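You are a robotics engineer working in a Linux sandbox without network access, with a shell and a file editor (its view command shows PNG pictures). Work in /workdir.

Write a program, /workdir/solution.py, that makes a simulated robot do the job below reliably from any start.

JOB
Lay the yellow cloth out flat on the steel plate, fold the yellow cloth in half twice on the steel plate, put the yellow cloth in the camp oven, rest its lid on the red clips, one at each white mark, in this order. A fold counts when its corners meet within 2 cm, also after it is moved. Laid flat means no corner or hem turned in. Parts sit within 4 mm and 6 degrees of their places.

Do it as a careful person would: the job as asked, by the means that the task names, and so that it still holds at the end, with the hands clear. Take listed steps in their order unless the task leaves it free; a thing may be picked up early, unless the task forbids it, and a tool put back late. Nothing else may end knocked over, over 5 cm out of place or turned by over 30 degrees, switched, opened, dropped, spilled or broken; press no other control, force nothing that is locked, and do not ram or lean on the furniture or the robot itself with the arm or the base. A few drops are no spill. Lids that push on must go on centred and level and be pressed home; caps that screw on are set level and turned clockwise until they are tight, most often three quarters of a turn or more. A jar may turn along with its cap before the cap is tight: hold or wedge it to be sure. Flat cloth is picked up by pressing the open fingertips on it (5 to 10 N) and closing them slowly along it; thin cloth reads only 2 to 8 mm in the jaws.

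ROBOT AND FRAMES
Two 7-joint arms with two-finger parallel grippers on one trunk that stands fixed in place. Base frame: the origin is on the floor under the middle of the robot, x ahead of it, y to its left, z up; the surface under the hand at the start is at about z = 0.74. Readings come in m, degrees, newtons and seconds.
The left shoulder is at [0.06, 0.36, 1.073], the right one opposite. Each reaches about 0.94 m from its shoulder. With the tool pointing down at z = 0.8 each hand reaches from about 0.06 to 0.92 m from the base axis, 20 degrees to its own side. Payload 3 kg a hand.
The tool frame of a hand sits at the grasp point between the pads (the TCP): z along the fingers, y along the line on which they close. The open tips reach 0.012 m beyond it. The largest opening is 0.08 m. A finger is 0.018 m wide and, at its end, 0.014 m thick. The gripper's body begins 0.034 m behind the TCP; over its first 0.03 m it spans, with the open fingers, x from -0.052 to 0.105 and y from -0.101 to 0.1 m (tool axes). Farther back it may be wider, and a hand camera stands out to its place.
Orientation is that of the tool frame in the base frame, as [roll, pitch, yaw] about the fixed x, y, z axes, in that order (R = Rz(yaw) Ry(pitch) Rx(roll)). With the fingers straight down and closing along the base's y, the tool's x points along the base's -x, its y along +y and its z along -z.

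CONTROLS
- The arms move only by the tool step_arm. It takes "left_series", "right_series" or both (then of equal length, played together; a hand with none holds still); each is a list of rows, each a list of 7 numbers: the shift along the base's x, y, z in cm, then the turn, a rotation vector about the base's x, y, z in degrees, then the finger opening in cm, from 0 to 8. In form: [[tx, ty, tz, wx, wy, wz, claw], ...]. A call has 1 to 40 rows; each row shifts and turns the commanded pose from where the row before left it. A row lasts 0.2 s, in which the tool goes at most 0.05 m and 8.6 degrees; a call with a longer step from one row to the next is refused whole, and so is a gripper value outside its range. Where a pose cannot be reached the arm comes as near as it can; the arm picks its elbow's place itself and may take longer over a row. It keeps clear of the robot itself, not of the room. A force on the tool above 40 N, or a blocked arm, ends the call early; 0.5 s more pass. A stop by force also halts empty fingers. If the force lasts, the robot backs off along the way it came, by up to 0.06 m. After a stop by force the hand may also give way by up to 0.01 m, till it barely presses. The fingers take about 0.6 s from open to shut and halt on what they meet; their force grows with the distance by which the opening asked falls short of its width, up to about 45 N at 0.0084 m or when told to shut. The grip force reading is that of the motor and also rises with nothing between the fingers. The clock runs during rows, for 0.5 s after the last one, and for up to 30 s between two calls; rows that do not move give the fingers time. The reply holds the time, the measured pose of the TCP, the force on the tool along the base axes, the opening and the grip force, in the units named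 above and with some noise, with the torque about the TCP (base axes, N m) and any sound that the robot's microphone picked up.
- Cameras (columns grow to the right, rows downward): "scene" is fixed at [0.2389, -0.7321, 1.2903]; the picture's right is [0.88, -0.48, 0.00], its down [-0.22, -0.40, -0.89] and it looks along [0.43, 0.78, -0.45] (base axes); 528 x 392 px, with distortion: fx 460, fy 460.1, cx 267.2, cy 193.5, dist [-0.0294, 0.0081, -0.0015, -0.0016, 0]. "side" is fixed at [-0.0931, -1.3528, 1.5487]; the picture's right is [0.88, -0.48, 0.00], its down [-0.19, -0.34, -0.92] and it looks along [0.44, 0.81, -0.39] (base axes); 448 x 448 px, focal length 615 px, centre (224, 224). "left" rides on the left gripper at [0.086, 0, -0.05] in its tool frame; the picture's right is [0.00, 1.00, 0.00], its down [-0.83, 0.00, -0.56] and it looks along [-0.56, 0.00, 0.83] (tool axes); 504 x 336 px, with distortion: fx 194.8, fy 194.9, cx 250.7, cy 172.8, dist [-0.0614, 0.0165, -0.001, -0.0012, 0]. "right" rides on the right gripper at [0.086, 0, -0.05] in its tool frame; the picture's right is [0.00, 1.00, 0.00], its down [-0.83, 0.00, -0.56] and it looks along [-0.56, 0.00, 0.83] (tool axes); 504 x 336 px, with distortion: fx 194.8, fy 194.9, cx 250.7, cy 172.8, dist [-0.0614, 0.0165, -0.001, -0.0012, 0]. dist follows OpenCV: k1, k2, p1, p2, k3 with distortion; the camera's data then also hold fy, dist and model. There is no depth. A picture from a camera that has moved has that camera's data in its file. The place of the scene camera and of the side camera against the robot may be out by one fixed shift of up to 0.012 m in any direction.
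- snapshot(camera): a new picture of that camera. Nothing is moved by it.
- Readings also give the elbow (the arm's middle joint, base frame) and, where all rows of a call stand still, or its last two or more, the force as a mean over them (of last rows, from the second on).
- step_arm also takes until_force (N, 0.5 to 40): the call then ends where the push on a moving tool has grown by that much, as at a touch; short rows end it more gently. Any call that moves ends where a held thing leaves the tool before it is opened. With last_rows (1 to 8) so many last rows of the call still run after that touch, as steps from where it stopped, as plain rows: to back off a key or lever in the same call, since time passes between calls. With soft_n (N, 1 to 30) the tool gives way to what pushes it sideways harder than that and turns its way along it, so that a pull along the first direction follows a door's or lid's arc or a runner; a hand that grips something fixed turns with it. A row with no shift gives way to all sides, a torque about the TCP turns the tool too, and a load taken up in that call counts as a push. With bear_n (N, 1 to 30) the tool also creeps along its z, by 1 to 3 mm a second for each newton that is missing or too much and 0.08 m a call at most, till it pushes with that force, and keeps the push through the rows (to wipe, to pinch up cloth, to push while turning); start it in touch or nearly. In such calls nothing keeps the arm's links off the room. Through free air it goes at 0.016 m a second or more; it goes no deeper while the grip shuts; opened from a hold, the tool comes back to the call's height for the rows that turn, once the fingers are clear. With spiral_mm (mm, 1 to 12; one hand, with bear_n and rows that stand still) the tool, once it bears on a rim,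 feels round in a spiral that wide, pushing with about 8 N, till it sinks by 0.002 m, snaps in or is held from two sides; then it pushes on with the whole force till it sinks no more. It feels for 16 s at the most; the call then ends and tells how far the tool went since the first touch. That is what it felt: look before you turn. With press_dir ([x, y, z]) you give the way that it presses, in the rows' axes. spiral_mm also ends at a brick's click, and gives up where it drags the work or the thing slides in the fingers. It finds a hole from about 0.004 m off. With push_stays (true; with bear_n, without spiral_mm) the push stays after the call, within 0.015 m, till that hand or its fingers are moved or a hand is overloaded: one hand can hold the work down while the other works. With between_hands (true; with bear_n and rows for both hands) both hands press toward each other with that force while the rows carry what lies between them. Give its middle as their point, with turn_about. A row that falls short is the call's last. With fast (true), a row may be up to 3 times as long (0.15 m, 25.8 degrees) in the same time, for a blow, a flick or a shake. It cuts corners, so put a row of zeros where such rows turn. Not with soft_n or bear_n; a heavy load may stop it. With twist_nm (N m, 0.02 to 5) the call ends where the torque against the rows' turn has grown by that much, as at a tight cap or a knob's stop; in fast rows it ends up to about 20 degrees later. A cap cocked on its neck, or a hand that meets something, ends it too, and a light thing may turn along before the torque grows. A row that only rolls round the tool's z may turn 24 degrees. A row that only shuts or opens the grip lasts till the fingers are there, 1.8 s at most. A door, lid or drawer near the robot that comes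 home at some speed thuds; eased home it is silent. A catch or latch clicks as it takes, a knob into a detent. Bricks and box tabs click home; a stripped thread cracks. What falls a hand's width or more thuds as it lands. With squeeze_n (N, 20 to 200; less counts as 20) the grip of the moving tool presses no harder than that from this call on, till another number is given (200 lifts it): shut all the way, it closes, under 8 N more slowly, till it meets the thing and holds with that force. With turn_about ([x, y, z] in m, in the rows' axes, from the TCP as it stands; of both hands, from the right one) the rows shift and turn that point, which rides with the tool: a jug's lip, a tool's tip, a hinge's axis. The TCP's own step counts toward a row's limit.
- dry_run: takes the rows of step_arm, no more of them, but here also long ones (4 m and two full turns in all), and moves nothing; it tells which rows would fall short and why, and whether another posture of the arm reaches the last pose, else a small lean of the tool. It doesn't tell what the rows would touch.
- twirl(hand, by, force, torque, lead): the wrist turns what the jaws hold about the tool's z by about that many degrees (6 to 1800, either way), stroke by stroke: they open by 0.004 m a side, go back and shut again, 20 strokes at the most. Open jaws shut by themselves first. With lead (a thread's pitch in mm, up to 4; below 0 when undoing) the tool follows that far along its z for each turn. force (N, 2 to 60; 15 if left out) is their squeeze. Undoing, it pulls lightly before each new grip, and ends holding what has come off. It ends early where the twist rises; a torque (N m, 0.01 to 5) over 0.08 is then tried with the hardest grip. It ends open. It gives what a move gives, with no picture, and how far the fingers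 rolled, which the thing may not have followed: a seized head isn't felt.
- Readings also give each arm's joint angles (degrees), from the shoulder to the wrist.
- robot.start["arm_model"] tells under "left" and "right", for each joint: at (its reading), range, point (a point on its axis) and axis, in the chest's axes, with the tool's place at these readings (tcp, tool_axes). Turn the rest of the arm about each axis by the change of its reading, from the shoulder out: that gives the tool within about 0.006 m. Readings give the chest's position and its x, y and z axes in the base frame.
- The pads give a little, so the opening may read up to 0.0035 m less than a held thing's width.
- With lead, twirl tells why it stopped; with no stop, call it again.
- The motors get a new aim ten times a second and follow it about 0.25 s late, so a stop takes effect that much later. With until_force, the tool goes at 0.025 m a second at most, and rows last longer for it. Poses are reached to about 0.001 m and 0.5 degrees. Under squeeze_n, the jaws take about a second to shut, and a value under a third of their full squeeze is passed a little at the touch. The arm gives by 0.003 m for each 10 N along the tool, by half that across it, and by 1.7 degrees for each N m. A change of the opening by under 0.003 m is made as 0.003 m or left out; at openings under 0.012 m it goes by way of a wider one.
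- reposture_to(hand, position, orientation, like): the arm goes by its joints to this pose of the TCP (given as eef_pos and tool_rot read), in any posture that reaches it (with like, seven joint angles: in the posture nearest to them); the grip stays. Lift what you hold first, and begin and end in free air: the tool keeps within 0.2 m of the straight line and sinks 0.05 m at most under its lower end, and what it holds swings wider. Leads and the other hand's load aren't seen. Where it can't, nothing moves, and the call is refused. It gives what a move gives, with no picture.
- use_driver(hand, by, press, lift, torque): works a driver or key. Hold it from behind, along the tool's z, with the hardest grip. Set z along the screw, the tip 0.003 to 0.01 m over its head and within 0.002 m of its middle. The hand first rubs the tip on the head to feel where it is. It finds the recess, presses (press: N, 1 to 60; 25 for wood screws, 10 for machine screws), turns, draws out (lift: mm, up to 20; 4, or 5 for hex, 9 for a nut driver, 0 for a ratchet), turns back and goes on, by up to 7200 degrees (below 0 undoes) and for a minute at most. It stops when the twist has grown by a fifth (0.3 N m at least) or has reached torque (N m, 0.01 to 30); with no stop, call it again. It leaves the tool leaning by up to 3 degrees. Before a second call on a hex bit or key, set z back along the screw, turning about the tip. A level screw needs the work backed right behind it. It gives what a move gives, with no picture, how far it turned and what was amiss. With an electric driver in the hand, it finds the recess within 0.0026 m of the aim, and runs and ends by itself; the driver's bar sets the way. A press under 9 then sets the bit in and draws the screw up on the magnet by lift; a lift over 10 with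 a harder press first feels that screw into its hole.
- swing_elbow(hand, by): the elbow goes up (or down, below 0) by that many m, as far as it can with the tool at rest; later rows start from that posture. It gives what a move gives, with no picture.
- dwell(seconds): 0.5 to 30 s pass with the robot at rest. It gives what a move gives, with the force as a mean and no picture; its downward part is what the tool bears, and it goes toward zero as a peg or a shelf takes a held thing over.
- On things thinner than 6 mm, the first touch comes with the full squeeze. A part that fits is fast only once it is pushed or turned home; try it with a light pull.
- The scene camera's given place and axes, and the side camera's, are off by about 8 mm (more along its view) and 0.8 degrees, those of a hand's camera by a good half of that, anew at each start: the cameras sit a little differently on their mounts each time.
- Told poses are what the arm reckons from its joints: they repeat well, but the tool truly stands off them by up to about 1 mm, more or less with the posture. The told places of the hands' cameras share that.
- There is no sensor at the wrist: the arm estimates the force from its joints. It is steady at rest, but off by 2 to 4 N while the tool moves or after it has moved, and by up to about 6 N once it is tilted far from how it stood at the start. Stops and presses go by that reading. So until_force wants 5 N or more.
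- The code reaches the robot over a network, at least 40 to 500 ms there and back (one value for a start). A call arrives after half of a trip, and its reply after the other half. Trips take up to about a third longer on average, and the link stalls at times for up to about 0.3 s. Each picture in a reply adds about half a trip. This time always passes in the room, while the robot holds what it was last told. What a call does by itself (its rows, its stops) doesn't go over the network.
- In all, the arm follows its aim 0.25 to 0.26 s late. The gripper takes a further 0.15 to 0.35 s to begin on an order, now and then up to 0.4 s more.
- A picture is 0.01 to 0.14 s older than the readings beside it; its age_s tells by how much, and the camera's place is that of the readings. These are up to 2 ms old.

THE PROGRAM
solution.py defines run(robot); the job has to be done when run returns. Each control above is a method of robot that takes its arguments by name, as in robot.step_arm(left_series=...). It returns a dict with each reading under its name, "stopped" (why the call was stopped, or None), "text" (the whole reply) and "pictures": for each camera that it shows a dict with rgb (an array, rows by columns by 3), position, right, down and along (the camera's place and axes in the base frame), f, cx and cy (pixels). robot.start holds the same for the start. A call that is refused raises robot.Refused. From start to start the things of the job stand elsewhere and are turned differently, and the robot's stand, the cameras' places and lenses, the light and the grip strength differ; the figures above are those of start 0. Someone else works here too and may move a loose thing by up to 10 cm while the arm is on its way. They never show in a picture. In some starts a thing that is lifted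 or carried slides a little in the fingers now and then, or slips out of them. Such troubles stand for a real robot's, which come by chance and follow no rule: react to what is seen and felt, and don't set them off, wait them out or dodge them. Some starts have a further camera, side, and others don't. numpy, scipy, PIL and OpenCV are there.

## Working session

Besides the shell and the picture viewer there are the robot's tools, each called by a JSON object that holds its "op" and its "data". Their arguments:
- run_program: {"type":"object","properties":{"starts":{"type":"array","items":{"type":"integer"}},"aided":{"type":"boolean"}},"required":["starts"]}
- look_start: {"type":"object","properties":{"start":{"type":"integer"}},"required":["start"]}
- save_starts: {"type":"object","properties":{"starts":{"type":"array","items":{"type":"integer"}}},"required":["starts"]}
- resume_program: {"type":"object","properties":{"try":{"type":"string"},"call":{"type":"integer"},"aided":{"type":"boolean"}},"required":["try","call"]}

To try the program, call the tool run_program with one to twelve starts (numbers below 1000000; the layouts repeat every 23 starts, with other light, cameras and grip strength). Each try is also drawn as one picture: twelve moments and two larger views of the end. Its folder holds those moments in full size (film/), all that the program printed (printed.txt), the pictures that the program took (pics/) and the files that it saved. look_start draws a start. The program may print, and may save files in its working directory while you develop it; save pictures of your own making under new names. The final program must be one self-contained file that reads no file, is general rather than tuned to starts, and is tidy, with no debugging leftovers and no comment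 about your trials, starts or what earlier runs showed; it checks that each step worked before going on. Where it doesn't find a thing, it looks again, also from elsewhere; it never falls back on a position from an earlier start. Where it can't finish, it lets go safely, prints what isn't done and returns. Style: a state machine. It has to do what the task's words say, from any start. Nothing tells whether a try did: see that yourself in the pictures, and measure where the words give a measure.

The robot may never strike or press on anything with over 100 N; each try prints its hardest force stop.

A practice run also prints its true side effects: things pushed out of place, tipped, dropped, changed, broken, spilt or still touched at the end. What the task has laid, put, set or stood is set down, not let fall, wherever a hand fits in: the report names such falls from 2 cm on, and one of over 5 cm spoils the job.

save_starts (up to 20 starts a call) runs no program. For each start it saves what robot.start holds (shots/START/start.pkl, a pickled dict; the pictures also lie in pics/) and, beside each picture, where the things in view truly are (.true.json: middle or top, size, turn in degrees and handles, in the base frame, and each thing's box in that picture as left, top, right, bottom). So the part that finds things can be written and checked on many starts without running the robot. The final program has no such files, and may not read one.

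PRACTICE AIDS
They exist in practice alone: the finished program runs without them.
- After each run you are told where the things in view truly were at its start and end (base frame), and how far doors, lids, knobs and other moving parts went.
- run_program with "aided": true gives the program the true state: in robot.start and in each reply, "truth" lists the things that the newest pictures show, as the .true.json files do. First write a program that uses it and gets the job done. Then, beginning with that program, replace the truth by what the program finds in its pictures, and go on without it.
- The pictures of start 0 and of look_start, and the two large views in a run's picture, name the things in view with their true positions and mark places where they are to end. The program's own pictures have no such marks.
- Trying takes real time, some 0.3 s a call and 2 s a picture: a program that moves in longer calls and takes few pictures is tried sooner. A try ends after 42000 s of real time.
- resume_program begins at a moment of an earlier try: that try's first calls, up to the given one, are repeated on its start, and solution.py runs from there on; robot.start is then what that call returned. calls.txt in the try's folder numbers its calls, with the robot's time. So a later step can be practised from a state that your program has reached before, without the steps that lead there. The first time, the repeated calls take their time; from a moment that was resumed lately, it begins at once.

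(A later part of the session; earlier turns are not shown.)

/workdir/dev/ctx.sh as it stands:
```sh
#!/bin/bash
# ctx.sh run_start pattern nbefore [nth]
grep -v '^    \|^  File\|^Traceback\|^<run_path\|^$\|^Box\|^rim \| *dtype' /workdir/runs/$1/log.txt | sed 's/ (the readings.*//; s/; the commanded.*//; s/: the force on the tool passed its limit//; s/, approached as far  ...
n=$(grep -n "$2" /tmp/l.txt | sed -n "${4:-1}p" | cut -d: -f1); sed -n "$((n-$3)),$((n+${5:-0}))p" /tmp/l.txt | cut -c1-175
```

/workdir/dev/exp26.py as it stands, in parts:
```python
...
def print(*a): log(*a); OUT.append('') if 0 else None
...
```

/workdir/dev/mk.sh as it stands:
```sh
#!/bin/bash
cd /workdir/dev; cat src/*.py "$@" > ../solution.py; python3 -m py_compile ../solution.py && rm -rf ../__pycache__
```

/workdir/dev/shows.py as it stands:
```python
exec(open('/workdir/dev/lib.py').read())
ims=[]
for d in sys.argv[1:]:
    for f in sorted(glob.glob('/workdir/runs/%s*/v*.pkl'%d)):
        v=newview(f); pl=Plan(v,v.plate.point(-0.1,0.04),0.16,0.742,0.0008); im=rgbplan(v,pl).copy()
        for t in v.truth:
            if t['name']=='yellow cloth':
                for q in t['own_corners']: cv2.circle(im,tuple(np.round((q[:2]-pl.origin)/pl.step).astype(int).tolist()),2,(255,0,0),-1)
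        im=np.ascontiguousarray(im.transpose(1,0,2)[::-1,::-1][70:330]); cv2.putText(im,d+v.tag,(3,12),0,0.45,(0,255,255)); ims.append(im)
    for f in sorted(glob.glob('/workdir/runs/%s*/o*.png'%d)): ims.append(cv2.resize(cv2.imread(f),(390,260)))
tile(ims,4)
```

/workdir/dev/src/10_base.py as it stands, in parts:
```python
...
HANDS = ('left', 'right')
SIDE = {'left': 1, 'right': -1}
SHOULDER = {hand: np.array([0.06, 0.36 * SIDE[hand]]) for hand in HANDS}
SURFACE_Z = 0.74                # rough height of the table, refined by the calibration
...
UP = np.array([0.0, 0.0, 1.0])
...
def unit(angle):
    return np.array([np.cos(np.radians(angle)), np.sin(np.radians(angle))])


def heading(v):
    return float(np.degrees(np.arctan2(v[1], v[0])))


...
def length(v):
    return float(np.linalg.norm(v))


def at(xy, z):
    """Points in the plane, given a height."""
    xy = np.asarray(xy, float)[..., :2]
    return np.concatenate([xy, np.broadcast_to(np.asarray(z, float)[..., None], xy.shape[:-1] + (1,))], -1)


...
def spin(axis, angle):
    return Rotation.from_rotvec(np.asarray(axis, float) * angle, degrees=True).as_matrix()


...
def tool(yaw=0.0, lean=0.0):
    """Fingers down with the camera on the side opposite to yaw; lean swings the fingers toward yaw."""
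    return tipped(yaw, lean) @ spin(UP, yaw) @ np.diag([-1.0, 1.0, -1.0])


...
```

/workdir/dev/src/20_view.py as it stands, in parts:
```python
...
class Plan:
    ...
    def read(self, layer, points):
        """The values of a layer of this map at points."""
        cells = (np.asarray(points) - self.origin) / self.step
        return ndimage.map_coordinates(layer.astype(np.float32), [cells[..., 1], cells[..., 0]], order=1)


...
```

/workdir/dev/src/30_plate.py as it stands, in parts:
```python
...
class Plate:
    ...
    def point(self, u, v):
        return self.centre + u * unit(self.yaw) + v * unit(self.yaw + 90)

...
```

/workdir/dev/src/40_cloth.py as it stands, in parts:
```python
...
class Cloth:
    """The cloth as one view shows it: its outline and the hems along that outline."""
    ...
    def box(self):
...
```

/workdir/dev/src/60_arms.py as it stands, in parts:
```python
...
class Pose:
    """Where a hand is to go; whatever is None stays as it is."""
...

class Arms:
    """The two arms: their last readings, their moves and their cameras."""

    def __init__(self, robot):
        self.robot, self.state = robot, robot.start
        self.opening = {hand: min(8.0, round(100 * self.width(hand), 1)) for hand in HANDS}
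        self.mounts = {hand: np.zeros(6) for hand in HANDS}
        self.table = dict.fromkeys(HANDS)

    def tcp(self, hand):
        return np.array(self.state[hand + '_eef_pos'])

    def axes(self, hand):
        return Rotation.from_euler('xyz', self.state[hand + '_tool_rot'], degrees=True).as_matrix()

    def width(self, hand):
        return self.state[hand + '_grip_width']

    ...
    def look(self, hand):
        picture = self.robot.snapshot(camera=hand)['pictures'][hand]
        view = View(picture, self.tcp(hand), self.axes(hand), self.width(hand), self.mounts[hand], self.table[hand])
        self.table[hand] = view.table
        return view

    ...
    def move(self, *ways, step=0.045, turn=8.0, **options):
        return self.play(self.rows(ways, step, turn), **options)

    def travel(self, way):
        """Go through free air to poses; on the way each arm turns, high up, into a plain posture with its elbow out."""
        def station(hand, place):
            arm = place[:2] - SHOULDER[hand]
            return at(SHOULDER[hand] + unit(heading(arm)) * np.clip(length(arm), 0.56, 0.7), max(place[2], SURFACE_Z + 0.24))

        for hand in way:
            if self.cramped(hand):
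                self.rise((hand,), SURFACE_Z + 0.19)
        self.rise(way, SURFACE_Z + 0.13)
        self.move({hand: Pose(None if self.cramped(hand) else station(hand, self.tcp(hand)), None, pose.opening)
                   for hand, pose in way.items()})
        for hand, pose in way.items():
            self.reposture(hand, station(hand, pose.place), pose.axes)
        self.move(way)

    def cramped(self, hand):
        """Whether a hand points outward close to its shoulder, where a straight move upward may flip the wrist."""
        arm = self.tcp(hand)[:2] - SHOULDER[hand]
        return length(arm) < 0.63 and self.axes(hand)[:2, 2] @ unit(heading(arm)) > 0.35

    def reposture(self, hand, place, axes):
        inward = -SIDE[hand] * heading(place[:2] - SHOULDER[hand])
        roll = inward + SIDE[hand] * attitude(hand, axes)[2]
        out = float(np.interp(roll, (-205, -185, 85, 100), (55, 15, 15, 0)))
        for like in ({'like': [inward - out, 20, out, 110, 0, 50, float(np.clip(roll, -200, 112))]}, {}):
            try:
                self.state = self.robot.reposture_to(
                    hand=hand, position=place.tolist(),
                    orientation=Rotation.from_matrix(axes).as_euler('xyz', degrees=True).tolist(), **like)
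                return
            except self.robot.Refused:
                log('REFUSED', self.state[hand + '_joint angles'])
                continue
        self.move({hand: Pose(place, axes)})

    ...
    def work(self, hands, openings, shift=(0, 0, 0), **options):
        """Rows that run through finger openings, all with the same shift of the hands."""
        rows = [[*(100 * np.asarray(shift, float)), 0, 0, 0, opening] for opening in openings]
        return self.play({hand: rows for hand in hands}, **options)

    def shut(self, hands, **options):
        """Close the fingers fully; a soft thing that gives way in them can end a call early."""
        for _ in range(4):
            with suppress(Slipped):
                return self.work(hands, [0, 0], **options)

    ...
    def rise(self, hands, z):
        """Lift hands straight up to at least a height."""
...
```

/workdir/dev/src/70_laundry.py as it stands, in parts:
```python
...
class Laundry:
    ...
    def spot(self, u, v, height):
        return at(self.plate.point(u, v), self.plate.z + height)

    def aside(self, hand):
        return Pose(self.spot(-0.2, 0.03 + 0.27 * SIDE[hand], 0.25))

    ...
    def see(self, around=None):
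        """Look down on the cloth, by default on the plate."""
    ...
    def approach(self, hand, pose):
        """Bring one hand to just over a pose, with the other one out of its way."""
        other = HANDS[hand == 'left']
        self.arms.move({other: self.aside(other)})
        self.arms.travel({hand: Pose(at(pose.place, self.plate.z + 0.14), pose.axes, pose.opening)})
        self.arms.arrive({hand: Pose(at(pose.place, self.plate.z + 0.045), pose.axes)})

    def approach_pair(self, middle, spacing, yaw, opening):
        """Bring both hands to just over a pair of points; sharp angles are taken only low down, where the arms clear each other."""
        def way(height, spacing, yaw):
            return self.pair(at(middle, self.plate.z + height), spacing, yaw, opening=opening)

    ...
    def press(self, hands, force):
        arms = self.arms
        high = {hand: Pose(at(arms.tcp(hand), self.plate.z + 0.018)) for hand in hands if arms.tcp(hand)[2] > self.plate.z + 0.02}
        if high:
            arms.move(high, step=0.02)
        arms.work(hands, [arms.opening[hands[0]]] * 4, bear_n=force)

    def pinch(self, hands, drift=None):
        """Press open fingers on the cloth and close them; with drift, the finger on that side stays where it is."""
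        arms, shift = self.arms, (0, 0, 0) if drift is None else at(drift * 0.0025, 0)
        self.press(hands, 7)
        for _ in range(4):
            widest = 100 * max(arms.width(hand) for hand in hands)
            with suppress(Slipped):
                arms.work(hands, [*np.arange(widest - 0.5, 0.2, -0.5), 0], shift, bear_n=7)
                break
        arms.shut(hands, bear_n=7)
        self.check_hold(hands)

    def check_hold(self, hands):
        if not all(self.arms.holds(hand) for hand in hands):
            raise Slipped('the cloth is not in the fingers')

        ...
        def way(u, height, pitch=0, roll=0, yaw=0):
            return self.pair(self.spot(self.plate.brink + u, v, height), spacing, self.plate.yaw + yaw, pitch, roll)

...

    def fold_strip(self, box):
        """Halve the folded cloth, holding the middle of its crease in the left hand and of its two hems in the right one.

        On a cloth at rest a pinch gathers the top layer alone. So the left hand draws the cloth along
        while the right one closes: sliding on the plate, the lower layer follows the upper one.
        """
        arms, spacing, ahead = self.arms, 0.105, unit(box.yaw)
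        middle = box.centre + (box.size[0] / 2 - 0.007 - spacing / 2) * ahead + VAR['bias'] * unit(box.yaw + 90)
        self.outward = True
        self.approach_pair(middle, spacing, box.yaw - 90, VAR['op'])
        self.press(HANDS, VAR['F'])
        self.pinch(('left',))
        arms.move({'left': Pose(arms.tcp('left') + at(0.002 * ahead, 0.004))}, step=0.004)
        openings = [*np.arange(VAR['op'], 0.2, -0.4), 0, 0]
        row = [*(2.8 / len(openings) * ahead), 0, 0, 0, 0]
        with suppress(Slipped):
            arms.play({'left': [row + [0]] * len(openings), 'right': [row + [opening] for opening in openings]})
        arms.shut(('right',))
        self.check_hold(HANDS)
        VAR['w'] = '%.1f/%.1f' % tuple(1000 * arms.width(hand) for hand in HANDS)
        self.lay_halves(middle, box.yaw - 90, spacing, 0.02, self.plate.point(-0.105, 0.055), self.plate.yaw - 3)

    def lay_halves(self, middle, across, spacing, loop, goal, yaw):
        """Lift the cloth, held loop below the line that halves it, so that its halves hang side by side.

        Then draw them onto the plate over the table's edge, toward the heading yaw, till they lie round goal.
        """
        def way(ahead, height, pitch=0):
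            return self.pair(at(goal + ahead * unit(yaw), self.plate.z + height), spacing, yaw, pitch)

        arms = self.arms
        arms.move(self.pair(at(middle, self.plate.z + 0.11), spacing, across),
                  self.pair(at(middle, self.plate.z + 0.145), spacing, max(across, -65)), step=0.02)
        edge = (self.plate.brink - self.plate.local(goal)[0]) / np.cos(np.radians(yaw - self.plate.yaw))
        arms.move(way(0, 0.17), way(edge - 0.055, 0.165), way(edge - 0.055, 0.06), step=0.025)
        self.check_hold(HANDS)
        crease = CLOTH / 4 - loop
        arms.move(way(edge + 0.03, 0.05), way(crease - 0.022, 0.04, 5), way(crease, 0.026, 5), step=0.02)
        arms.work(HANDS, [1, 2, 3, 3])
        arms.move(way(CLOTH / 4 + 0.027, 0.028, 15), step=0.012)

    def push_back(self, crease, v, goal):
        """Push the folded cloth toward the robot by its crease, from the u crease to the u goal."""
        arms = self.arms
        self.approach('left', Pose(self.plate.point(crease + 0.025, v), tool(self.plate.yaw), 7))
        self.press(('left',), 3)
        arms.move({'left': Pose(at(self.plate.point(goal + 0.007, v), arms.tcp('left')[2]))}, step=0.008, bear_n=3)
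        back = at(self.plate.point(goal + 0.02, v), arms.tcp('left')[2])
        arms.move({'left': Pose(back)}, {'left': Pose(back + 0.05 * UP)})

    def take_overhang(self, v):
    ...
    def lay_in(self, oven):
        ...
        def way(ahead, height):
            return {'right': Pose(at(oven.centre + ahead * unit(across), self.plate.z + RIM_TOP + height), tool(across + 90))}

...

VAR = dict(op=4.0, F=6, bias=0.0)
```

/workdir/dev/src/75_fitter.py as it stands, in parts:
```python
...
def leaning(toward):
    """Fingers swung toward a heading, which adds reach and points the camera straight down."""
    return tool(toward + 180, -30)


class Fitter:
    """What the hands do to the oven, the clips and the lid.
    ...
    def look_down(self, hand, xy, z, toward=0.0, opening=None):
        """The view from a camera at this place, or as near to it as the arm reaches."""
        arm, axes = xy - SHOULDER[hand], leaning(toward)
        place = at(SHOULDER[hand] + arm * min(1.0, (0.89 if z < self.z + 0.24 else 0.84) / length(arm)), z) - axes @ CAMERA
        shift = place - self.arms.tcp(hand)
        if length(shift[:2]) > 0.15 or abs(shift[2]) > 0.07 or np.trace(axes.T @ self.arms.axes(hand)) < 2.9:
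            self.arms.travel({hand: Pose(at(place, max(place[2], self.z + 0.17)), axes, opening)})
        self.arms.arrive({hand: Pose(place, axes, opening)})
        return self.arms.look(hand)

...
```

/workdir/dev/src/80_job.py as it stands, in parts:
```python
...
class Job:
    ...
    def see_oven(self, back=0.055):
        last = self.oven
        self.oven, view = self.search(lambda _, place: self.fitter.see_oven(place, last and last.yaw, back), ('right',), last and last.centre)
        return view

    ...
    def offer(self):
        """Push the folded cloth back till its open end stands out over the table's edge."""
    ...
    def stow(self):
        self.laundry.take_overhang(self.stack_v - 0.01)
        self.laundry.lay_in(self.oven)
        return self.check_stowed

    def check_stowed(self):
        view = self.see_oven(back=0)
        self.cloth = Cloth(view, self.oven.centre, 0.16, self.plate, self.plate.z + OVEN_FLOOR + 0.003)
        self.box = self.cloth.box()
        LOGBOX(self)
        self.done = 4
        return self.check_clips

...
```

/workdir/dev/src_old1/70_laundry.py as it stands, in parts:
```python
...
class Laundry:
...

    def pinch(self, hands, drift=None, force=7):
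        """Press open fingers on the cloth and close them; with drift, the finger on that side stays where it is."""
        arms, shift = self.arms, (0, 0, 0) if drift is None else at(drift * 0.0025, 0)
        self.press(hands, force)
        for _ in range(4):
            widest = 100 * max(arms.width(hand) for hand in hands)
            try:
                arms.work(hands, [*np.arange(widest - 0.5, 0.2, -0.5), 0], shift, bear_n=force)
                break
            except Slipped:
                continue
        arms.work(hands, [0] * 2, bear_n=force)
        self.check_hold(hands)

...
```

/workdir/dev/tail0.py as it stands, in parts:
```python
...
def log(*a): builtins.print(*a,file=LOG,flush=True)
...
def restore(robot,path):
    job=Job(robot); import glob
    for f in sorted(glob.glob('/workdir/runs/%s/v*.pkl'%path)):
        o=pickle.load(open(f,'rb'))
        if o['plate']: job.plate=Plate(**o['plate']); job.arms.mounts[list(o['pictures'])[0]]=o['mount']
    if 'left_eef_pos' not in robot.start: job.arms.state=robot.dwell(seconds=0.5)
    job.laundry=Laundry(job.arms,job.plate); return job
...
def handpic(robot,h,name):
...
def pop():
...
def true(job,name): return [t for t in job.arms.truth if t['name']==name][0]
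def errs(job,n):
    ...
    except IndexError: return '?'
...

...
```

View /tmp/c.png

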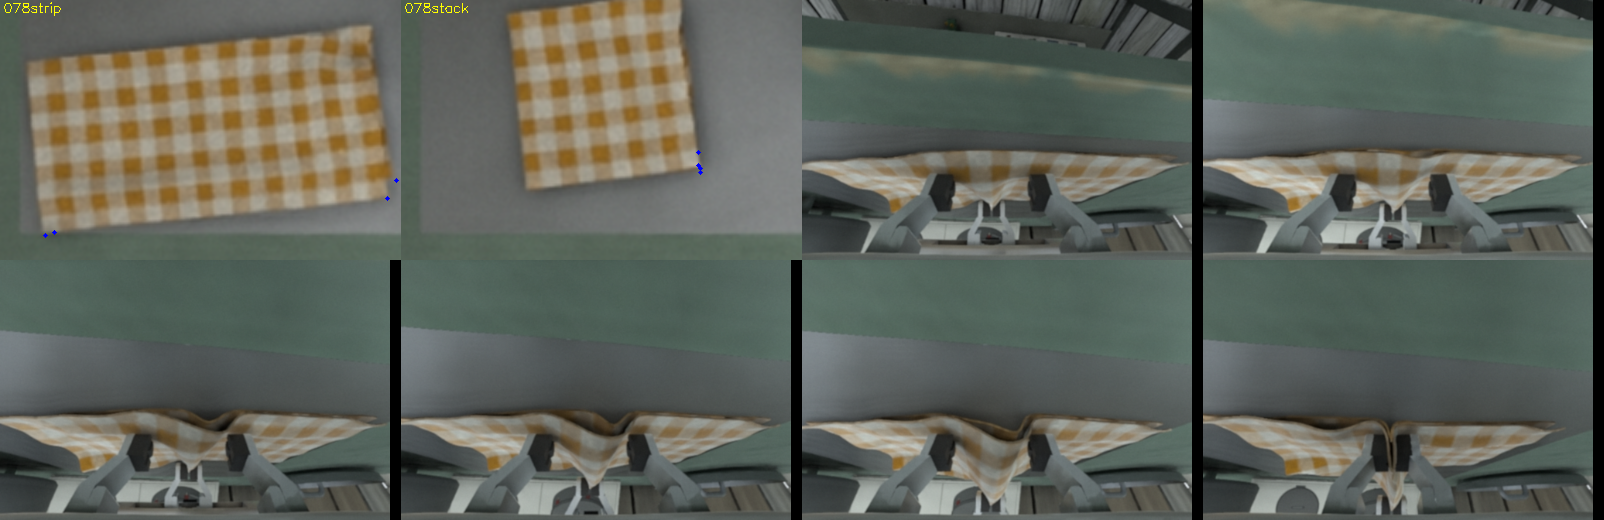

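```bash
cd /workdir/dev; cp -r src src_old2; python3 - <<'E'
import re
def sub(f,a,b,n=1):
    s=open(f).read(); assert s.count(a)>=1,(f,a); open(f,'w').write(s.replace(a,b) if n==0 else s.replace(a,b,n))
def between(f,a,b,new):
    s=open(f).read(); i=s.index(a); j=s.index(b,i); open(f,'w').write(s[:i]+new+s[j:])
A='src/60_arms.py'; L='src/70_laundry.py'
between(A,"    def travel(self, way):","    def reposture(",'''    def travel(self, way):
        """Go through free air to poses; on the way each arm turns, high up, into a plain posture with its elbow out."""
        def station(hand, place, axes):
            arm = place[:2] - SHOULDER[hand]
            reach = np.clip(length(arm), 0.65 if cramped(hand, place, axes) else 0.56, 0.7)
            return at(SHOULDER[hand] + reach * unit(heading(arm)), max(place[2], SURFACE_Z + 0.24))

        self.rise(way, SURFACE_Z + 0.14)
        self.move({hand: Pose(station(hand, self.tcp(hand), self.axes(hand)), None, pose.opening) for hand, pose in way.items()})
        for hand, pose in way.items():
            self.reposture(hand, station(hand, pose.place, pose.axes), pose.axes)
            if cramped(hand, pose.place, pose.axes):
                self.state = self.robot.swing_elbow(hand=hand, by=-0.05)
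        self.move(way)

''')
sub(A,'''class Arms:''','''def cramped(hand, place, axes):
    """Whether a hand points outward close to its shoulder: unless the elbow is swung out, the wrist may flip there."""
    arm = place[:2] - SHOULDER[hand]
    return length(arm) < 0.71 and axes[:2, 2] @ unit(heading(arm)) > 0.35


class Arms:''')
between(L,"    def fold_strip(","    def lay_halves(",'''    def fold_strip(self, box):
        """Halve the folded cloth, holding the middle of its crease in the left hand and of its two hems in the right one.

        On flat hems a pinch gathers the top layer alone. So the left hand first draws the cloth along
        and lifts it, till the ridge from its own pinch has run across and both hems arch up.
        """
        arms, spacing, ahead = self.arms, 0.112, unit(box.yaw)
        middle = box.centre + (box.size[0] / 2 - 0.007 - spacing / 2) * ahead + VAR['bias'] * unit(box.yaw + 90)
        self.outward = True
        self.approach_pair(middle, spacing, box.yaw - 90, 4)
        self.press(HANDS, 3)
        arms.move({'right': Pose(arms.tcp('right') + VAR['hover'] * UP, opening=VAR['op'])})
        self.pinch(('left',))
        left, right = arms.tcp('left'), arms.tcp('right')
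        arms.move({'left': Pose(left + at(0.028 * ahead, 0.004)), 'right': Pose(right + at(0.028 * ahead, 0))},
                  {'left': Pose(left + at(0.026 * ahead, VAR['lift']))}, step=0.005)
        PIC(self)
        self.pinch(('right',), force=4)
        PIC(self)
        VAR['w'] = '%.1f/%.1f' % tuple(1000 * arms.width(hand) for hand in HANDS)
        self.lay_halves(middle, box.yaw - 90, spacing, 0.02, self.plate.point(-0.105, 0.055), self.plate.yaw - 3)

''')
between(L,"    def pinch(","    def check_hold(",'''    def pinch(self, hands, drift=None, force=7):
        """Press open fingers on the cloth and close them; with drift, the finger on that side stays where it is."""
        arms, shift = self.arms, (0, 0, 0) if drift is None else at(drift * 0.0025, 0)
        self.press(hands, force)
        for _ in range(4):
            widest = 100 * max(arms.width(hand) for hand in hands)
            with suppress(Slipped):
                arms.work(hands, [*np.arange(widest - 0.5, 0.2, -0.5), 0], shift, bear_n=force)
                break
        arms.shut(hands, bear_n=force)
        self.check_hold(hands)

''')
sub(L,'''        back = at(self.plate.point(goal + 0.02, v), arms.tcp('left')[2])
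        arms.move({'left': Pose(back)}, {'left': Pose(back + 0.05 * UP)})
''','''        clear = arms.tcp('left') + 0.004 * UP
        arms.move({'left': Pose(clear)}, *[{'left': Pose(clear + at(0.012 * unit(self.plate.yaw), rise))} for rise in (0, 0.05)])
''')
sub(L,"tool(across + 90))}","tool(across + VAR['flip']))}")
sub(L,"VAR = dict(op=4.0, F=6, bias=0.0)","VAR = dict(op=5.0, hover=0.005, lift=0.03, bias=0.0, flip=270)")
sub(L,"return Pose(self.spot(-0.2, 0.03 + 0.27 * SIDE[hand], 0.25))","return Pose(self.spot(-0.2, -0.03 + 0.33 * SIDE[hand], 0.25))")
E
cat >> tail0.py <<'E'
NP=[0]
def PIC(L):
    if VAR.get('pic'): handpic(L.arms.robot,'right','o%d'%NP[0]); NP[0]+=1
def corners(job): return np.array(true(job,'yellow cloth')['own_corners'])
E
cat > exp32.py <<'E'
def run(robot):
    V=pop(); job=restore(robot,V['run']); L=job.laundry; P=job.plate; arms=job.arms; VAR.update(V); job.fitter=Fitter(arms,P)
    def rep(t,yaw):
        Q=1000*corners(job)[order]; Q=(Q-Q.mean(0))@spin(UP,yaw); print(t,VAR.get('w'),errs(job,2),*np.round(Q).astype(int))
    try:
        TAG[0]='strip'; box=Cloth(job.arms.look('left'),P.point(-0.02,0.04),0.28,P).box(); S=corners(job)
        z=np.argsort(S[:,1]); R,Lf=z[:2],z[2:]; order=[Lf[np.argmax(S[Lf,2])],Lf[np.argmin(S[Lf,2])],R[np.argmin(S[R,2])],R[np.argmax(S[R,2])]]
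        L.fold_strip(box); TAG[0]='stack'; job.cloth=L.see(); job.box=b=job.cloth.box(); log(b); rep('F2',b.yaw)
        if V.get('stow',1):
            job.see_oven(); job.cloth=L.see()
            while job.offer()==job.offer: pass
            rep('off',b.yaw); TAG[0]='oven'
            job.stow(); job.check_stowed(); rep('OV',heading(job.oven.centre - SHOULDER['right']) - 78+180)
    except Exception: log(traceback.format_exc()); print('EXC')
E
./mk.sh tail0.py exp32.py; cat > queue.txt <<'E'
dict(run='068_start9',pic=1)
dict(run='068_start10',pic=1)
E
```

```text
(no output)
```

{"op": "resume_program", "data": {"try": "068_start9", "call": 176, "aided": true}}

```text
start 9: the program ran to its end; ended at 387 s after 43 calls; force stops 0; side effects: none; picture: runs/079_start9/film.png
truly, at the start (base frame, m): yellow cloth middle [0.676, 0.537, 0.759], its own corners [[0.671, 0.546, 0.741], [0.682, 0.451, 0.746], [0.697, 0.456, 0.763], [0.602, 0.611, 0.741]], 29% lying open; steel plate top [0.765, 0.085, 0.74], turned -90.0 degrees; oven top [0.806, -0.208, 0.766], turned -90.0 degrees; camp oven middle [0.806, -0.208, 0.786], turned -90.0 degrees; rim clip middle [0.608, -0.117, 0.76], turned -93.0 degrees; rim clip middle [0.605, -0.171, 0.76], turned -93.0 degrees; rim clip middle [0.602, -0.225, 0.76], turned -93.0 degrees; rim clip middle [0.599, -0.279, 0.76], turned -93.0 degrees; rim clip middle [0.596, -0.333, 0.76], turned -93.0 degrees; camp oven lid middle [0.945, 0.444, 0.766], turned -86.0 degrees; clip board middle [0.602, -0.225, 0.752], turned -93.0 degrees
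truly, at the end (base frame, m): yellow cloth middle [0.69, 0.119, 0.744], its own corners [[0.625, 0.052, 0.741], [0.635, 0.045, 0.743], [0.634, 0.043, 0.748], [0.644, 0.045, 0.741]], 27% lying open; steel plate top [0.765, 0.085, 0.74], turned -90.0 degrees; oven top [0.806, -0.208, 0.766], turned -90.0 degrees; camp oven middle [0.806, -0.208, 0.786], turned -90.0 degrees; rim clip middle [0.608, -0.117, 0.76], turned -93.0 degrees; rim clip middle [0.605, -0.171, 0.76], turned -93.0 degrees; rim clip middle [0.602, -0.225, 0.76], turned -93.0 degrees; rim clip middle [0.599, -0.279, 0.76], turned -93.0 degrees; rim clip middle [0.596, -0.333, 0.76], turned -93.0 degrees; camp oven lid middle [0.945, 0.444, 0.766], turned -86.0 degrees; clip board middle [0.602, -0.225, 0.752], turned -93.0 degrees
F2 2.9/3.9 [20] [-1 -3  5] [ 0 -1  0] [-9  7 -2] [ 9 -2 -2]
EXC
```

{"op": "resume_program", "data": {"try": "068_start10", "call": 156, "aided": true}}

```text
start 10: the program ran to its end; ended at 336 s after 42 calls; force stops 0; side effects: none; picture: runs/080_start10/film.png
truly, at the start (base frame, m): yellow cloth middle [0.676, 0.537, 0.759], its own corners [[0.672, 0.545, 0.741], [0.682, 0.451, 0.746], [0.697, 0.455, 0.763], [0.602, 0.611, 0.741]], 29% lying open; steel plate top [0.765, 0.085, 0.74], turned -90.0 degrees; oven top [0.812, -0.21, 0.766], turned -86.0 degrees; camp oven middle [0.812, -0.21, 0.786], turned -86.0 degrees; rim clip middle [0.613, -0.129, 0.76], turned -90.0 degrees; rim clip middle [0.613, -0.183, 0.76], turned -90.0 degrees; rim clip middle [0.613, -0.237, 0.76], turned -90.0 degrees; rim clip middle [0.613, -0.291, 0.76], turned -90.0 degrees; rim clip middle [0.613, -0.345, 0.76], turned -90.0 degrees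; camp oven lid middle [0.922, 0.451, 0.766], turned -77.0 degrees; clip board middle [0.613, -0.237, 0.752], turned -90.0 degrees
truly, at the end (base frame, m): yellow cloth middle [0.673, 0.125, 0.744], its own corners [[0.626, 0.047, 0.741], [0.621, 0.052, 0.742], [0.61, 0.056, 0.744], [0.614, 0.055, 0.75]], 27% lying open; steel plate top [0.765, 0.085, 0.74], turned -90.0 degrees; oven top [0.812, -0.21, 0.766], turned -86.0 degrees; camp oven middle [0.812, -0.21, 0.786], turned -86.0 degrees; rim clip middle [0.613, -0.129, 0.76], turned -90.0 degrees; rim clip middle [0.613, -0.183, 0.76], turned -90.0 degrees; rim clip middle [0.613, -0.237, 0.76], turned -90.0 degrees; rim clip middle [0.613, -0.291, 0.76], turned -90.0 degrees; rim clip middle [0.613, -0.345, 0.76], turned -90.0 degrees; camp oven lid middle [0.922, 0.451, 0.766], turned -77.0 degrees; clip board middle [0.613, -0.237, 0.752], turned -90.0 degrees
F2 3.1/5.0 [19] [-3  3  6] [-7  4  0] [ 3 -1 -2] [ 8 -6 -3]
EXC
```

```bash
cd /workdir/dev; for r in 079 080; do tail -7 ../runs/${r}_*/log.txt | cut -c1-200; done; python3 shows.py 079 080
```

```text
  File "solution.py", line 1842, in _p
    try: return _play(self,series,**o)
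                ~~~~~^^^^^^^^^^^^^^^^^
  File "solution.py", line 816, in play
    raise Unreachable('a pose is out of reach')
<run_path>.Unreachable: a pose is out of reach

  File "solution.py", line 1842, in _p
    try: return _play(self,series,**o)
                ~~~~~^^^^^^^^^^^^^^^^^
  File "solution.py", line 816, in play
    raise Unreachable('a pose is out of reach')
<run_path>.Unreachable: a pose is out of reach
```

View /tmp/c.png

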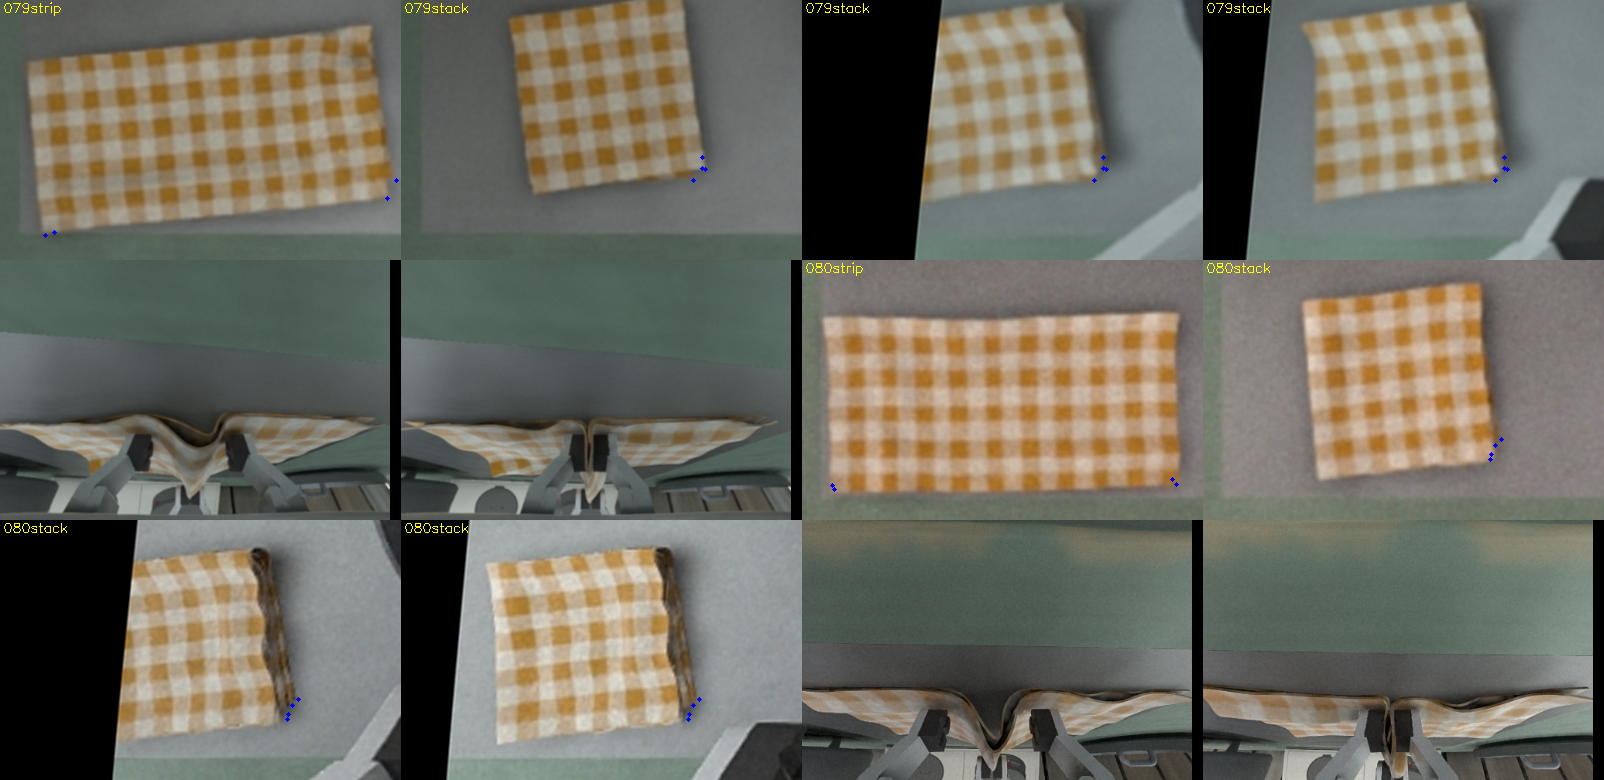

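```bash
cd /workdir/dev; ./ctx.sh 080_start10 'Unreachable' 22 1 | cut -c1-260; grep -A12 Traceback ../runs/080*/log.txt | grep 'line' | cut -c1-80
```

```text
  File "solution.py", line 1913, in run
  File "solution.py", line 924, in see
  File "solution.py", line 820, in move
  File "solution.py", line 1842, in _psed: invalid option -- '2'
Usage: sed [OPTION]... {script-only-if-no-other-script} [input-file]...

  -n, --quiet, --silent
                 suppress automatic printing of pattern space
      --debug
                 annotate program execution
  -e script, --expression=script
                 add the script to the commands to be executed
  -f script-file, --file=script-file
                 add the contents of script-file to the commands to be executed
  --follow-symlinks
                 follow symlinks when processing in place
  -i[SUFFIX], --in-place[=SUFFIX]
                 edit files in place (makes backup if SUFFIX supplied)
  -l N, --line-length=N
                 specify the desired line-wrap length for the 'l' command
  --posix
                 disable all GNU extensions.
  -E, -r, --regexp-extended
                 use extended regular expressions in the script
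                 (for portability use POSIX -E).
  -s, --separate
                 consider files as separate rather than as a single,
                 continuous long stream.
      --sandbox
                 operate in sandbox mode (disable e/r/w commands).
  -u, --unbuffered
                 load minimal amounts of data from the input files and flush
                 the output buffers more often
  -z, --null-data
                 separate lines by NUL characters
      --help     display this help and exit
      --version  output version information and exit

If no -e, --expression, -f, or --file option is given, then the first
non-option argument is taken as the sed script to interpret.  All
remaining arguments are names of input files; if no input files are
specified, then the standard input is read.

GNU sed home page: <https://www.gnu.org/software/sed/>.
General help using GNU software: <https://www.gnu.org/gethelp/>.
```

```bash
cd /workdir/dev; grep -v '^    \|^  File\|^Traceback\|^Box\|^plate' ../runs/080*/log.txt | tail -22 | cut -c1-290
```

```text
  303.1 l(495 205 804) q55/-50/23 y-93 w3.1 F(-1 2 -1) r(489 95 803) q18/16/13 y87 w5.0 F(1 1 1)  
  306.3 l(711 194 769) q46/-48/36 y-93 w3.1 F(-2 1 1) r(705 81 769) q12/9/30 y88 w5.0 F(-1 3 2)  
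  308.4 l(711 194 768) q46/-48/36 y-93 w30.2 F(-3 2 1) r(704 82 769) q12/9/30 y88 w30.0 F(-1 1 1)  
  310.0 l(758 191 771) q42/-52/28 y-95 w30.2 F(-2 1 0) r(753 79 772) q8/6/24 y90 w30.0 F(-2 1 1)  
  311.1 l(758 191 844) q49/-49/33 y-95 w30.2 F(-2 1 0) r(752 79 843) q8/6/27 y90 w30.0 F(-0 1 1)  
  314.4 l(759 193 882) q52/-47/36 y-95 w30.2 F(-0 2 -0) r(567 -274 992) q24/40/31 y90 w30.0 F(0 3 1)  
  315.7 l(740 196 981) q62/-40/42 y-95 w80.1 F(-2 1 0)  
  322.6 l(621 125 1019) q-79/42/17 y-179 w80.1 F(-1 4 -1)  
  323.6 l(621 125 1019) q-79/42/17 y-179 w80.1 F(-1 4 -1)  
look 2 stack left 323.6 (626 47 741)(621 52 742)(610 56 744)(614 55 750) 0.27 0.756
  325.9 l(565 385 994) q-154/36/-0 y-179 w80.1 F(-0 3 1)  
  326.9 r(612 -266 993) q24/34/30 y90 w80.1 F(-1 1 1)  
  332.5 r(740 -265 989) q64/-71/36 y180 w80.1 F(-1 -0 -0)  
  333.5 r(740 -265 989) q64/-71/36 y180 w80.1 F(-1 -0 -0)  
look 3 stack right 333.5 (626 47 741)(621 52 742)(610 56 744)(614 55 750) 0.27 0.756
  334.8 r(706 -207 990) q66/-73/36 y180 w80.1 F(-1 -0 0)  
look 4 stack right 334.8 (626 47 741)(621 52 742)(610 56 744)(614 55 750) 0.27 0.756
rim 236.0 0.9195 -0.0005
rim lug 0.2109 0.5336
  335.9 l(566 385 976) q-161/35/-3 y-179 w80.1 F(-1 3 1) r(671 -224 991) q71/-71/32 y180 w80.1 F(-0 1 0)   left hand out of reach, approached as far as the arm can: row 1 (row 1: joint 1, 7 at its end (1 is at the shoulder); short by 0.01 m and 1.0 degrees)
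<run_path>.Unreachable: a pose is out of reach
```

```bash
cd /workdir/dev; cat > ed.py <<'E'
def sub(f,a,b,n=1):
    s=open(f).read(); assert s.count(a)>=1,(f,a); open(f,'w').write(s.replace(a,b) if n==0 else s.replace(a,b,n))
def between(f,a,b,new):
    s=open(f).read(); i=s.index(a); j=s.index(b,i) if b else len(s); open(f,'w').write(s[:i]+new+s[j:])
B='src/10_base.py'; C='src/40_cloth.py'; O='src/50_oven.py'; A='src/60_arms.py'; L='src/70_laundry.py'; F='src/75_fitter.py'; J='src/80_job.py'
E
python3 - <<'E'
from ed import *
sub(A,'''            if cramped(hand, pose.place, pose.axes):
                self.state = self.robot.swing_elbow(hand=hand, by=-0.05)
        self.move(way)
''','''        self.move(way)

    def wing(self, hand, axes, opening):
        """Go to a pose ahead of the shoulder and swing the elbow out, ready for cramped poses."""
        self.travel({hand: Pose(at(SHOULDER[hand] + 0.65 * unit(-9 * SIDE[hand]), SURFACE_Z + 0.25), axes, opening)})
        self.state = self.robot.swing_elbow(hand=hand, by=-0.05)
''')
sub(F,'''            self.arms.travel({hand: Pose(at(place, max(place[2], self.z + 0.17)), axes, opening)})
''','''            above = {hand: Pose(at(place, max(place[2], self.z + 0.17)), axes, opening)}
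            if cramped(hand, place, axes):
                self.arms.wing(hand, leaning(-SIDE[hand]), opening)
                self.arms.move(above)
            else:
                self.arms.travel(above)
''')
sub(L,"    def push_back(",'''    def press_crease(self, box, offsets):
        """Press flat the crease on the far side, at these offsets from its middle; that evens out the two halves."""
        arms, ahead, axes = self.arms, unit(box.yaw), tool(box.yaw)
        for offset in offsets:
            spot = box.centre + (box.size[0] / 2 - VAR['in']) * ahead + offset * unit(box.yaw + 90)
            above = Pose(at(spot - VAR['sl'] * ahead, self.plate.z + 0.045), axes, 8)
            if offset == offsets[0]:
                self.approach('left', above)
            arms.move({'left': above}, {'left': Pose(above.place - 0.01 * UP)})
            arms.move({'left': Pose(at(spot, self.plate.z + 0.02))}, step=0.004)
            arms.work(('left',), [8] * 5, bear_n=VAR['cf'])
            arms.move({'left': Pose(at(arms.tcp('left'), self.plate.z + 0.045))}, step=0.015)

    def push_back(''')
sub(L,"flip=270)","flip=270, sl=0.006, cf=8, **{'in': 0.004})")
s=open('exp32.py').read()
s=s.replace("        L.fold_strip(box);","""        if V.get('c1',1):
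            rep('S0',box.yaw); L.press_crease(box,(0.07,-0.07)); box=L.see().box(); log(box); rep('S1',box.yaw)
        L.fold_strip(box);""").replace("        if V.get('stow',1):","""        if V.get('c2',1):
            L.press_crease(b,(0,)); job.cloth=L.see(); job.box=b=job.cloth.box(); log(b); rep('C2',b.yaw)
        if V.get('stow',1):""").replace("print(t,VAR.get('w'),errs(job,2),*np.round(Q).astype(int))","print(t,VAR.get('w',''),errs(job,2),*(np.round(Q).astype(int) if t[0]!='S' else np.round([Q[0]-Q[1],Q[3]-Q[2]]).astype(int)),true(job,'yellow cloth')['top_z'])")
open('exp32.py','w').write(s)
E
./mk.sh tail0.py exp32.py; cat > queue.txt <<'E'
dict(run='068_start9')
dict(run='068_start10')
E
```

```text
(no output)
```

{"op": "resume_program", "data": {"try": "068_start9", "call": 176, "aided": true}}

```text
start 9: the program ran to its end; ended at 512 s after 116 calls; force stops 0; side effects: none; picture: runs/081_start9/film.png
truly, at the start (base frame, m): yellow cloth middle [0.676, 0.537, 0.759], its own corners [[0.671, 0.546, 0.741], [0.682, 0.451, 0.746], [0.697, 0.456, 0.763], [0.602, 0.611, 0.741]], 29% lying open; steel plate top [0.765, 0.085, 0.74], turned -90.0 degrees; oven top [0.806, -0.208, 0.766], turned -90.0 degrees; camp oven middle [0.806, -0.208, 0.786], turned -90.0 degrees; rim clip middle [0.608, -0.117, 0.76], turned -93.0 degrees; rim clip middle [0.605, -0.171, 0.76], turned -93.0 degrees; rim clip middle [0.602, -0.225, 0.76], turned -93.0 degrees; rim clip middle [0.599, -0.279, 0.76], turned -93.0 degrees; rim clip middle [0.596, -0.333, 0.76], turned -93.0 degrees; camp oven lid middle [0.945, 0.444, 0.766], turned -86.0 degrees; clip board middle [0.602, -0.225, 0.752], turned -93.0 degrees
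truly, at the end (base frame, m): yellow cloth middle [0.81, -0.233, 0.77], its own corners [[0.893, -0.278, 0.767], [0.895, -0.265, 0.772], [0.897, -0.26, 0.777], [0.897, -0.258, 0.767]], 28% lying open; steel plate top [0.765, 0.085, 0.74], turned -90.0 degrees; oven top [0.806, -0.208, 0.766], turned -90.0 degrees; camp oven middle [0.806, -0.208, 0.786], turned -90.0 degrees; rim clip middle [0.608, -0.117, 0.76], turned -93.0 degrees; rim clip middle [0.605, -0.171, 0.76], turned -93.0 degrees; rim clip middle [0.602, -0.225, 0.76], turned -93.0 degrees; rim clip middle [0.599, -0.279, 0.76], turned -93.0 degrees; rim clip middle [0.596, -0.333, 0.76], turned -93.0 degrees; camp oven lid middle [0.945, 0.444, 0.766], turned -86.0 degrees; clip board middle [0.602, -0.225, 0.752], turned -93.0 degrees; camp oven leaflet middle [1.088, 0.012, 0.873], turned -96.0 degrees
S0  [284] [-2  7  4] [-13   8   7] 0.756
S1  [283] [0 6 4] [-13   9   7] 0.756
F2 2.9/3.9 [22] [ 0 -4  5] [ 2 -1  0] [-10   9  -2] [ 8 -3 -2] 0.759
C2 2.9/3.9 [23] [ 1 -4  6] [ 2 -1  0] [-11   9  -2] [ 8 -3 -2] 0.762
off 2.9/3.9 [23] [ 1 -5  6] [ 1 -2  0] [-10  10  -3] [ 8 -4 -2] 0.76
OV 4.7 [21] [ 4 -3  6] [0 0 1] [-11   7  -4] [ 6 -4 -4] 0.788
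```

{"op": "resume_program", "data": {"try": "068_start10", "call": 156, "aided": true}}

```text
start 10: the program ran to its end; ended at 475 s after 115 calls; force stops 0; side effects: none; picture: runs/082_start10/film.png
truly, at the start (base frame, m): yellow cloth middle [0.676, 0.537, 0.759], its own corners [[0.672, 0.545, 0.741], [0.682, 0.451, 0.746], [0.697, 0.455, 0.763], [0.602, 0.611, 0.741]], 29% lying open; steel plate top [0.765, 0.085, 0.74], turned -90.0 degrees; oven top [0.812, -0.21, 0.766], turned -86.0 degrees; camp oven middle [0.812, -0.21, 0.786], turned -86.0 degrees; rim clip middle [0.613, -0.129, 0.76], turned -90.0 degrees; rim clip middle [0.613, -0.183, 0.76], turned -90.0 degrees; rim clip middle [0.613, -0.237, 0.76], turned -90.0 degrees; rim clip middle [0.613, -0.291, 0.76], turned -90.0 degrees; rim clip middle [0.613, -0.345, 0.76], turned -90.0 degrees; camp oven lid middle [0.922, 0.451, 0.766], turned -77.0 degrees; clip board middle [0.613, -0.237, 0.752], turned -90.0 degrees
truly, at the end (base frame, m): yellow cloth middle [0.819, -0.234, 0.77], its own corners [[0.907, -0.267, 0.767], [0.905, -0.268, 0.769], [0.899, -0.284, 0.769], [0.898, -0.271, 0.777]], 27% lying open; steel plate top [0.765, 0.085, 0.74], turned -90.0 degrees; oven top [0.812, -0.21, 0.766], turned -86.0 degrees; camp oven middle [0.812, -0.21, 0.786], turned -86.0 degrees; rim clip middle [0.613, -0.129, 0.76], turned -90.0 degrees; rim clip middle [0.613, -0.183, 0.76], turned -90.0 degrees; rim clip middle [0.613, -0.237, 0.76], turned -90.0 degrees; rim clip middle [0.613, -0.291, 0.76], turned -90.0 degrees; rim clip middle [0.613, -0.345, 0.76], turned -90.0 degrees; camp oven lid middle [0.922, 0.451, 0.766], turned -77.0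 degrees; clip board middle [0.613, -0.237, 0.752], turned -90.0 degrees
S0  [275] [-3 -1  6] [-4 -3  1] 0.756
S1  [276] [-3 -1  6] [-3 -4  1] 0.751
F2 4.2/6.7 [24] [-4  3  6] [-11   7  -2] [ 6 -4 -2] [ 9 -6 -2] 0.755
C2 4.2/6.7 [23] [-3  3  6] [-11   7  -2] [ 6 -4 -2] [ 8 -6 -2] 0.754
off 4.2/6.7 [23] [-3  4  7] [-9  9 -3] [ 5 -5 -1] [ 8 -7 -2] 0.757
OV 4.2 [19] [3 3 6] [-9  8 -2] [ 3 -4 -2] [ 3 -7 -4] 0.785
```

```bash
cd /workdir/dev; python3 - <<'E'
from ed import *
between(L,"    def press_crease(","    def push_back(","")
sub(L,"VAR = dict(op=5.0, hover=0.005, lift=0.03, bias=0.0, flip=270, sl=0.006, cf=8, **{'in': 0.004})","VAR = dict(op=4.0, hover=0.002, lift=0.01, bias=0.0, flip=270, draw=0.028, edge=0.007, sp=0.112)")
sub(L,'''at(0.028 * ahead, 0.004)), 'right': Pose(right + at(0.028 * ahead, 0))},
                  {'left': Pose(left + at(0.026 * ahead, VAR['lift']))}, step=0.005)''','''at(VAR['draw'] * ahead, 0.004)), 'right': Pose(right + at(VAR['draw'] * ahead, 0))},
                  {'left': Pose(left + at(VAR['draw'] * ahead, VAR['lift']))}, step=0.005)''')
sub(L,"self.arms, 0.112, unit(box.yaw)","self.arms, VAR['sp'], unit(box.yaw)")
sub(L,"(box.size[0] / 2 - 0.007 - spacing / 2)","(box.size[0] / 2 - VAR['edge'] - spacing / 2)")
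sub(L,"        self.pinch(('left',))\n        left, right","        self.pinch(('left',))\n        PIC(self)\n        left, right")
s=open('exp32.py').read()
s=s.replace("V.get('c1',1)","0").replace("V.get('c2',1)","0").replace("V.get('stow',1)","V.get('stow',0)")
open('exp32.py','w').write(s)
s=open('shows.py').read().replace("for f in sorted(glob.glob('/workdir/runs/%s*/v*.pkl'%d)):","for f in sorted(glob.glob('/workdir/runs/%s*/v*.pkl'%d))[1:2]:").replace("cv2.resize(cv2.imread(f),(390,260))","cv2.resize(cv2.imread(f)[150:310,130:374],(396,260),interpolation=cv2.INTER_CUBIC)")
open('shows.py','w').write(s)
E
./mk.sh tail0.py exp32.py; cat > queue.txt <<'E'
dict(run='068_start9',pic=1)
dict(run='068_start10',pic=1)
E
```

```text
(no output)
```

{"op": "resume_program", "data": {"try": "068_start9", "call": 176, "aided": true}}

```text
start 9: the program ran to its end; ended at 370 s after 33 calls; force stops 0; side effects: none; picture: runs/083_start9/film.png
truly, at the start (base frame, m): yellow cloth middle [0.676, 0.537, 0.759], its own corners [[0.671, 0.546, 0.741], [0.682, 0.451, 0.746], [0.697, 0.456, 0.763], [0.602, 0.611, 0.741]], 29% lying open; steel plate top [0.765, 0.085, 0.74], turned -90.0 degrees; oven top [0.806, -0.208, 0.766], turned -90.0 degrees; camp oven middle [0.806, -0.208, 0.786], turned -90.0 degrees; rim clip middle [0.608, -0.117, 0.76], turned -93.0 degrees; rim clip middle [0.605, -0.171, 0.76], turned -93.0 degrees; rim clip middle [0.602, -0.225, 0.76], turned -93.0 degrees; rim clip middle [0.599, -0.279, 0.76], turned -93.0 degrees; rim clip middle [0.596, -0.333, 0.76], turned -93.0 degrees; camp oven lid middle [0.945, 0.444, 0.766], turned -86.0 degrees; clip board middle [0.602, -0.225, 0.752], turned -93.0 degrees
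truly, at the end (base frame, m): yellow cloth middle [0.648, 0.141, 0.744], its own corners [[0.553, 0.118, 0.741], [0.554, 0.115, 0.742], [0.591, 0.065, 0.744], [0.597, 0.063, 0.741]], 31% lying open; steel plate top [0.765, 0.085, 0.74], turned -90.0 degrees; oven top [0.806, -0.208, 0.766], turned -90.0 degrees; camp oven middle [0.806, -0.208, 0.786], turned -90.0 degrees; rim clip middle [0.608, -0.117, 0.76], turned -93.0 degrees; rim clip middle [0.605, -0.171, 0.76], turned -93.0 degrees; rim clip middle [0.602, -0.225, 0.76], turned -93.0 degrees; rim clip middle [0.599, -0.279, 0.76], turned -93.0 degrees; rim clip middle [0.596, -0.333, 0.76], turned -93.0 degrees; camp oven lid middle [0.945, 0.444, 0.766], turned -86.0 degrees; clip board middle [0.602, -0.225, 0.752], turned -93.0 degrees
F2 4.4/2.6 [70] [ 19 -24   2] [-21  23   0] [-23  26  -1] [ 25 -25  -1] 0.769
```

{"op": "resume_program", "data": {"try": "068_start10", "call": 156, "aided": true}}

```text
start 10: the program ran to its end; ended at 321 s after 32 calls; force stops 0; side effects: none; picture: runs/084_start10/film.png
truly, at the start (base frame, m): yellow cloth middle [0.676, 0.537, 0.759], its own corners [[0.672, 0.545, 0.741], [0.682, 0.451, 0.746], [0.697, 0.455, 0.763], [0.602, 0.611, 0.741]], 29% lying open; steel plate top [0.765, 0.085, 0.74], turned -90.0 degrees; oven top [0.812, -0.21, 0.766], turned -86.0 degrees; camp oven middle [0.812, -0.21, 0.786], turned -86.0 degrees; rim clip middle [0.613, -0.129, 0.76], turned -90.0 degrees; rim clip middle [0.613, -0.183, 0.76], turned -90.0 degrees; rim clip middle [0.613, -0.237, 0.76], turned -90.0 degrees; rim clip middle [0.613, -0.291, 0.76], turned -90.0 degrees; rim clip middle [0.613, -0.345, 0.76], turned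 -90.0 degrees; camp oven lid middle [0.922, 0.451, 0.766], turned -77.0 degrees; clip board middle [0.613, -0.237, 0.752], turned -90.0 degrees
truly, at the end (base frame, m): yellow cloth middle [0.66, 0.132, 0.744], its own corners [[0.596, 0.07, 0.741], [0.59, 0.076, 0.742], [0.588, 0.07, 0.743], [0.592, 0.069, 0.751]], 27% lying open; steel plate top [0.765, 0.085, 0.74], turned -90.0 degrees; oven top [0.812, -0.21, 0.766], turned -86.0 degrees; camp oven middle [0.812, -0.21, 0.786], turned -86.0 degrees; rim clip middle [0.613, -0.129, 0.76], turned -90.0 degrees; rim clip middle [0.613, -0.183, 0.76], turned -90.0 degrees; rim clip middle [0.613, -0.237, 0.76], turned -90.0 degrees; rim clip middle [0.613, -0.291, 0.76], turned -90.0 degrees; rim clip middle [0.613, -0.345, 0.76], turned -90.0 degrees; camp oven lid middle [0.922, 0.451, 0.766], turned -77.0 degrees; clip board middle [0.613, -0.237, 0.752], turned -90.0 degrees
F2 4.8/4.2 [12] [ 1 -2  7] [-3 -1 -1] [-2  5 -2] [ 5 -1 -3] 0.754
```

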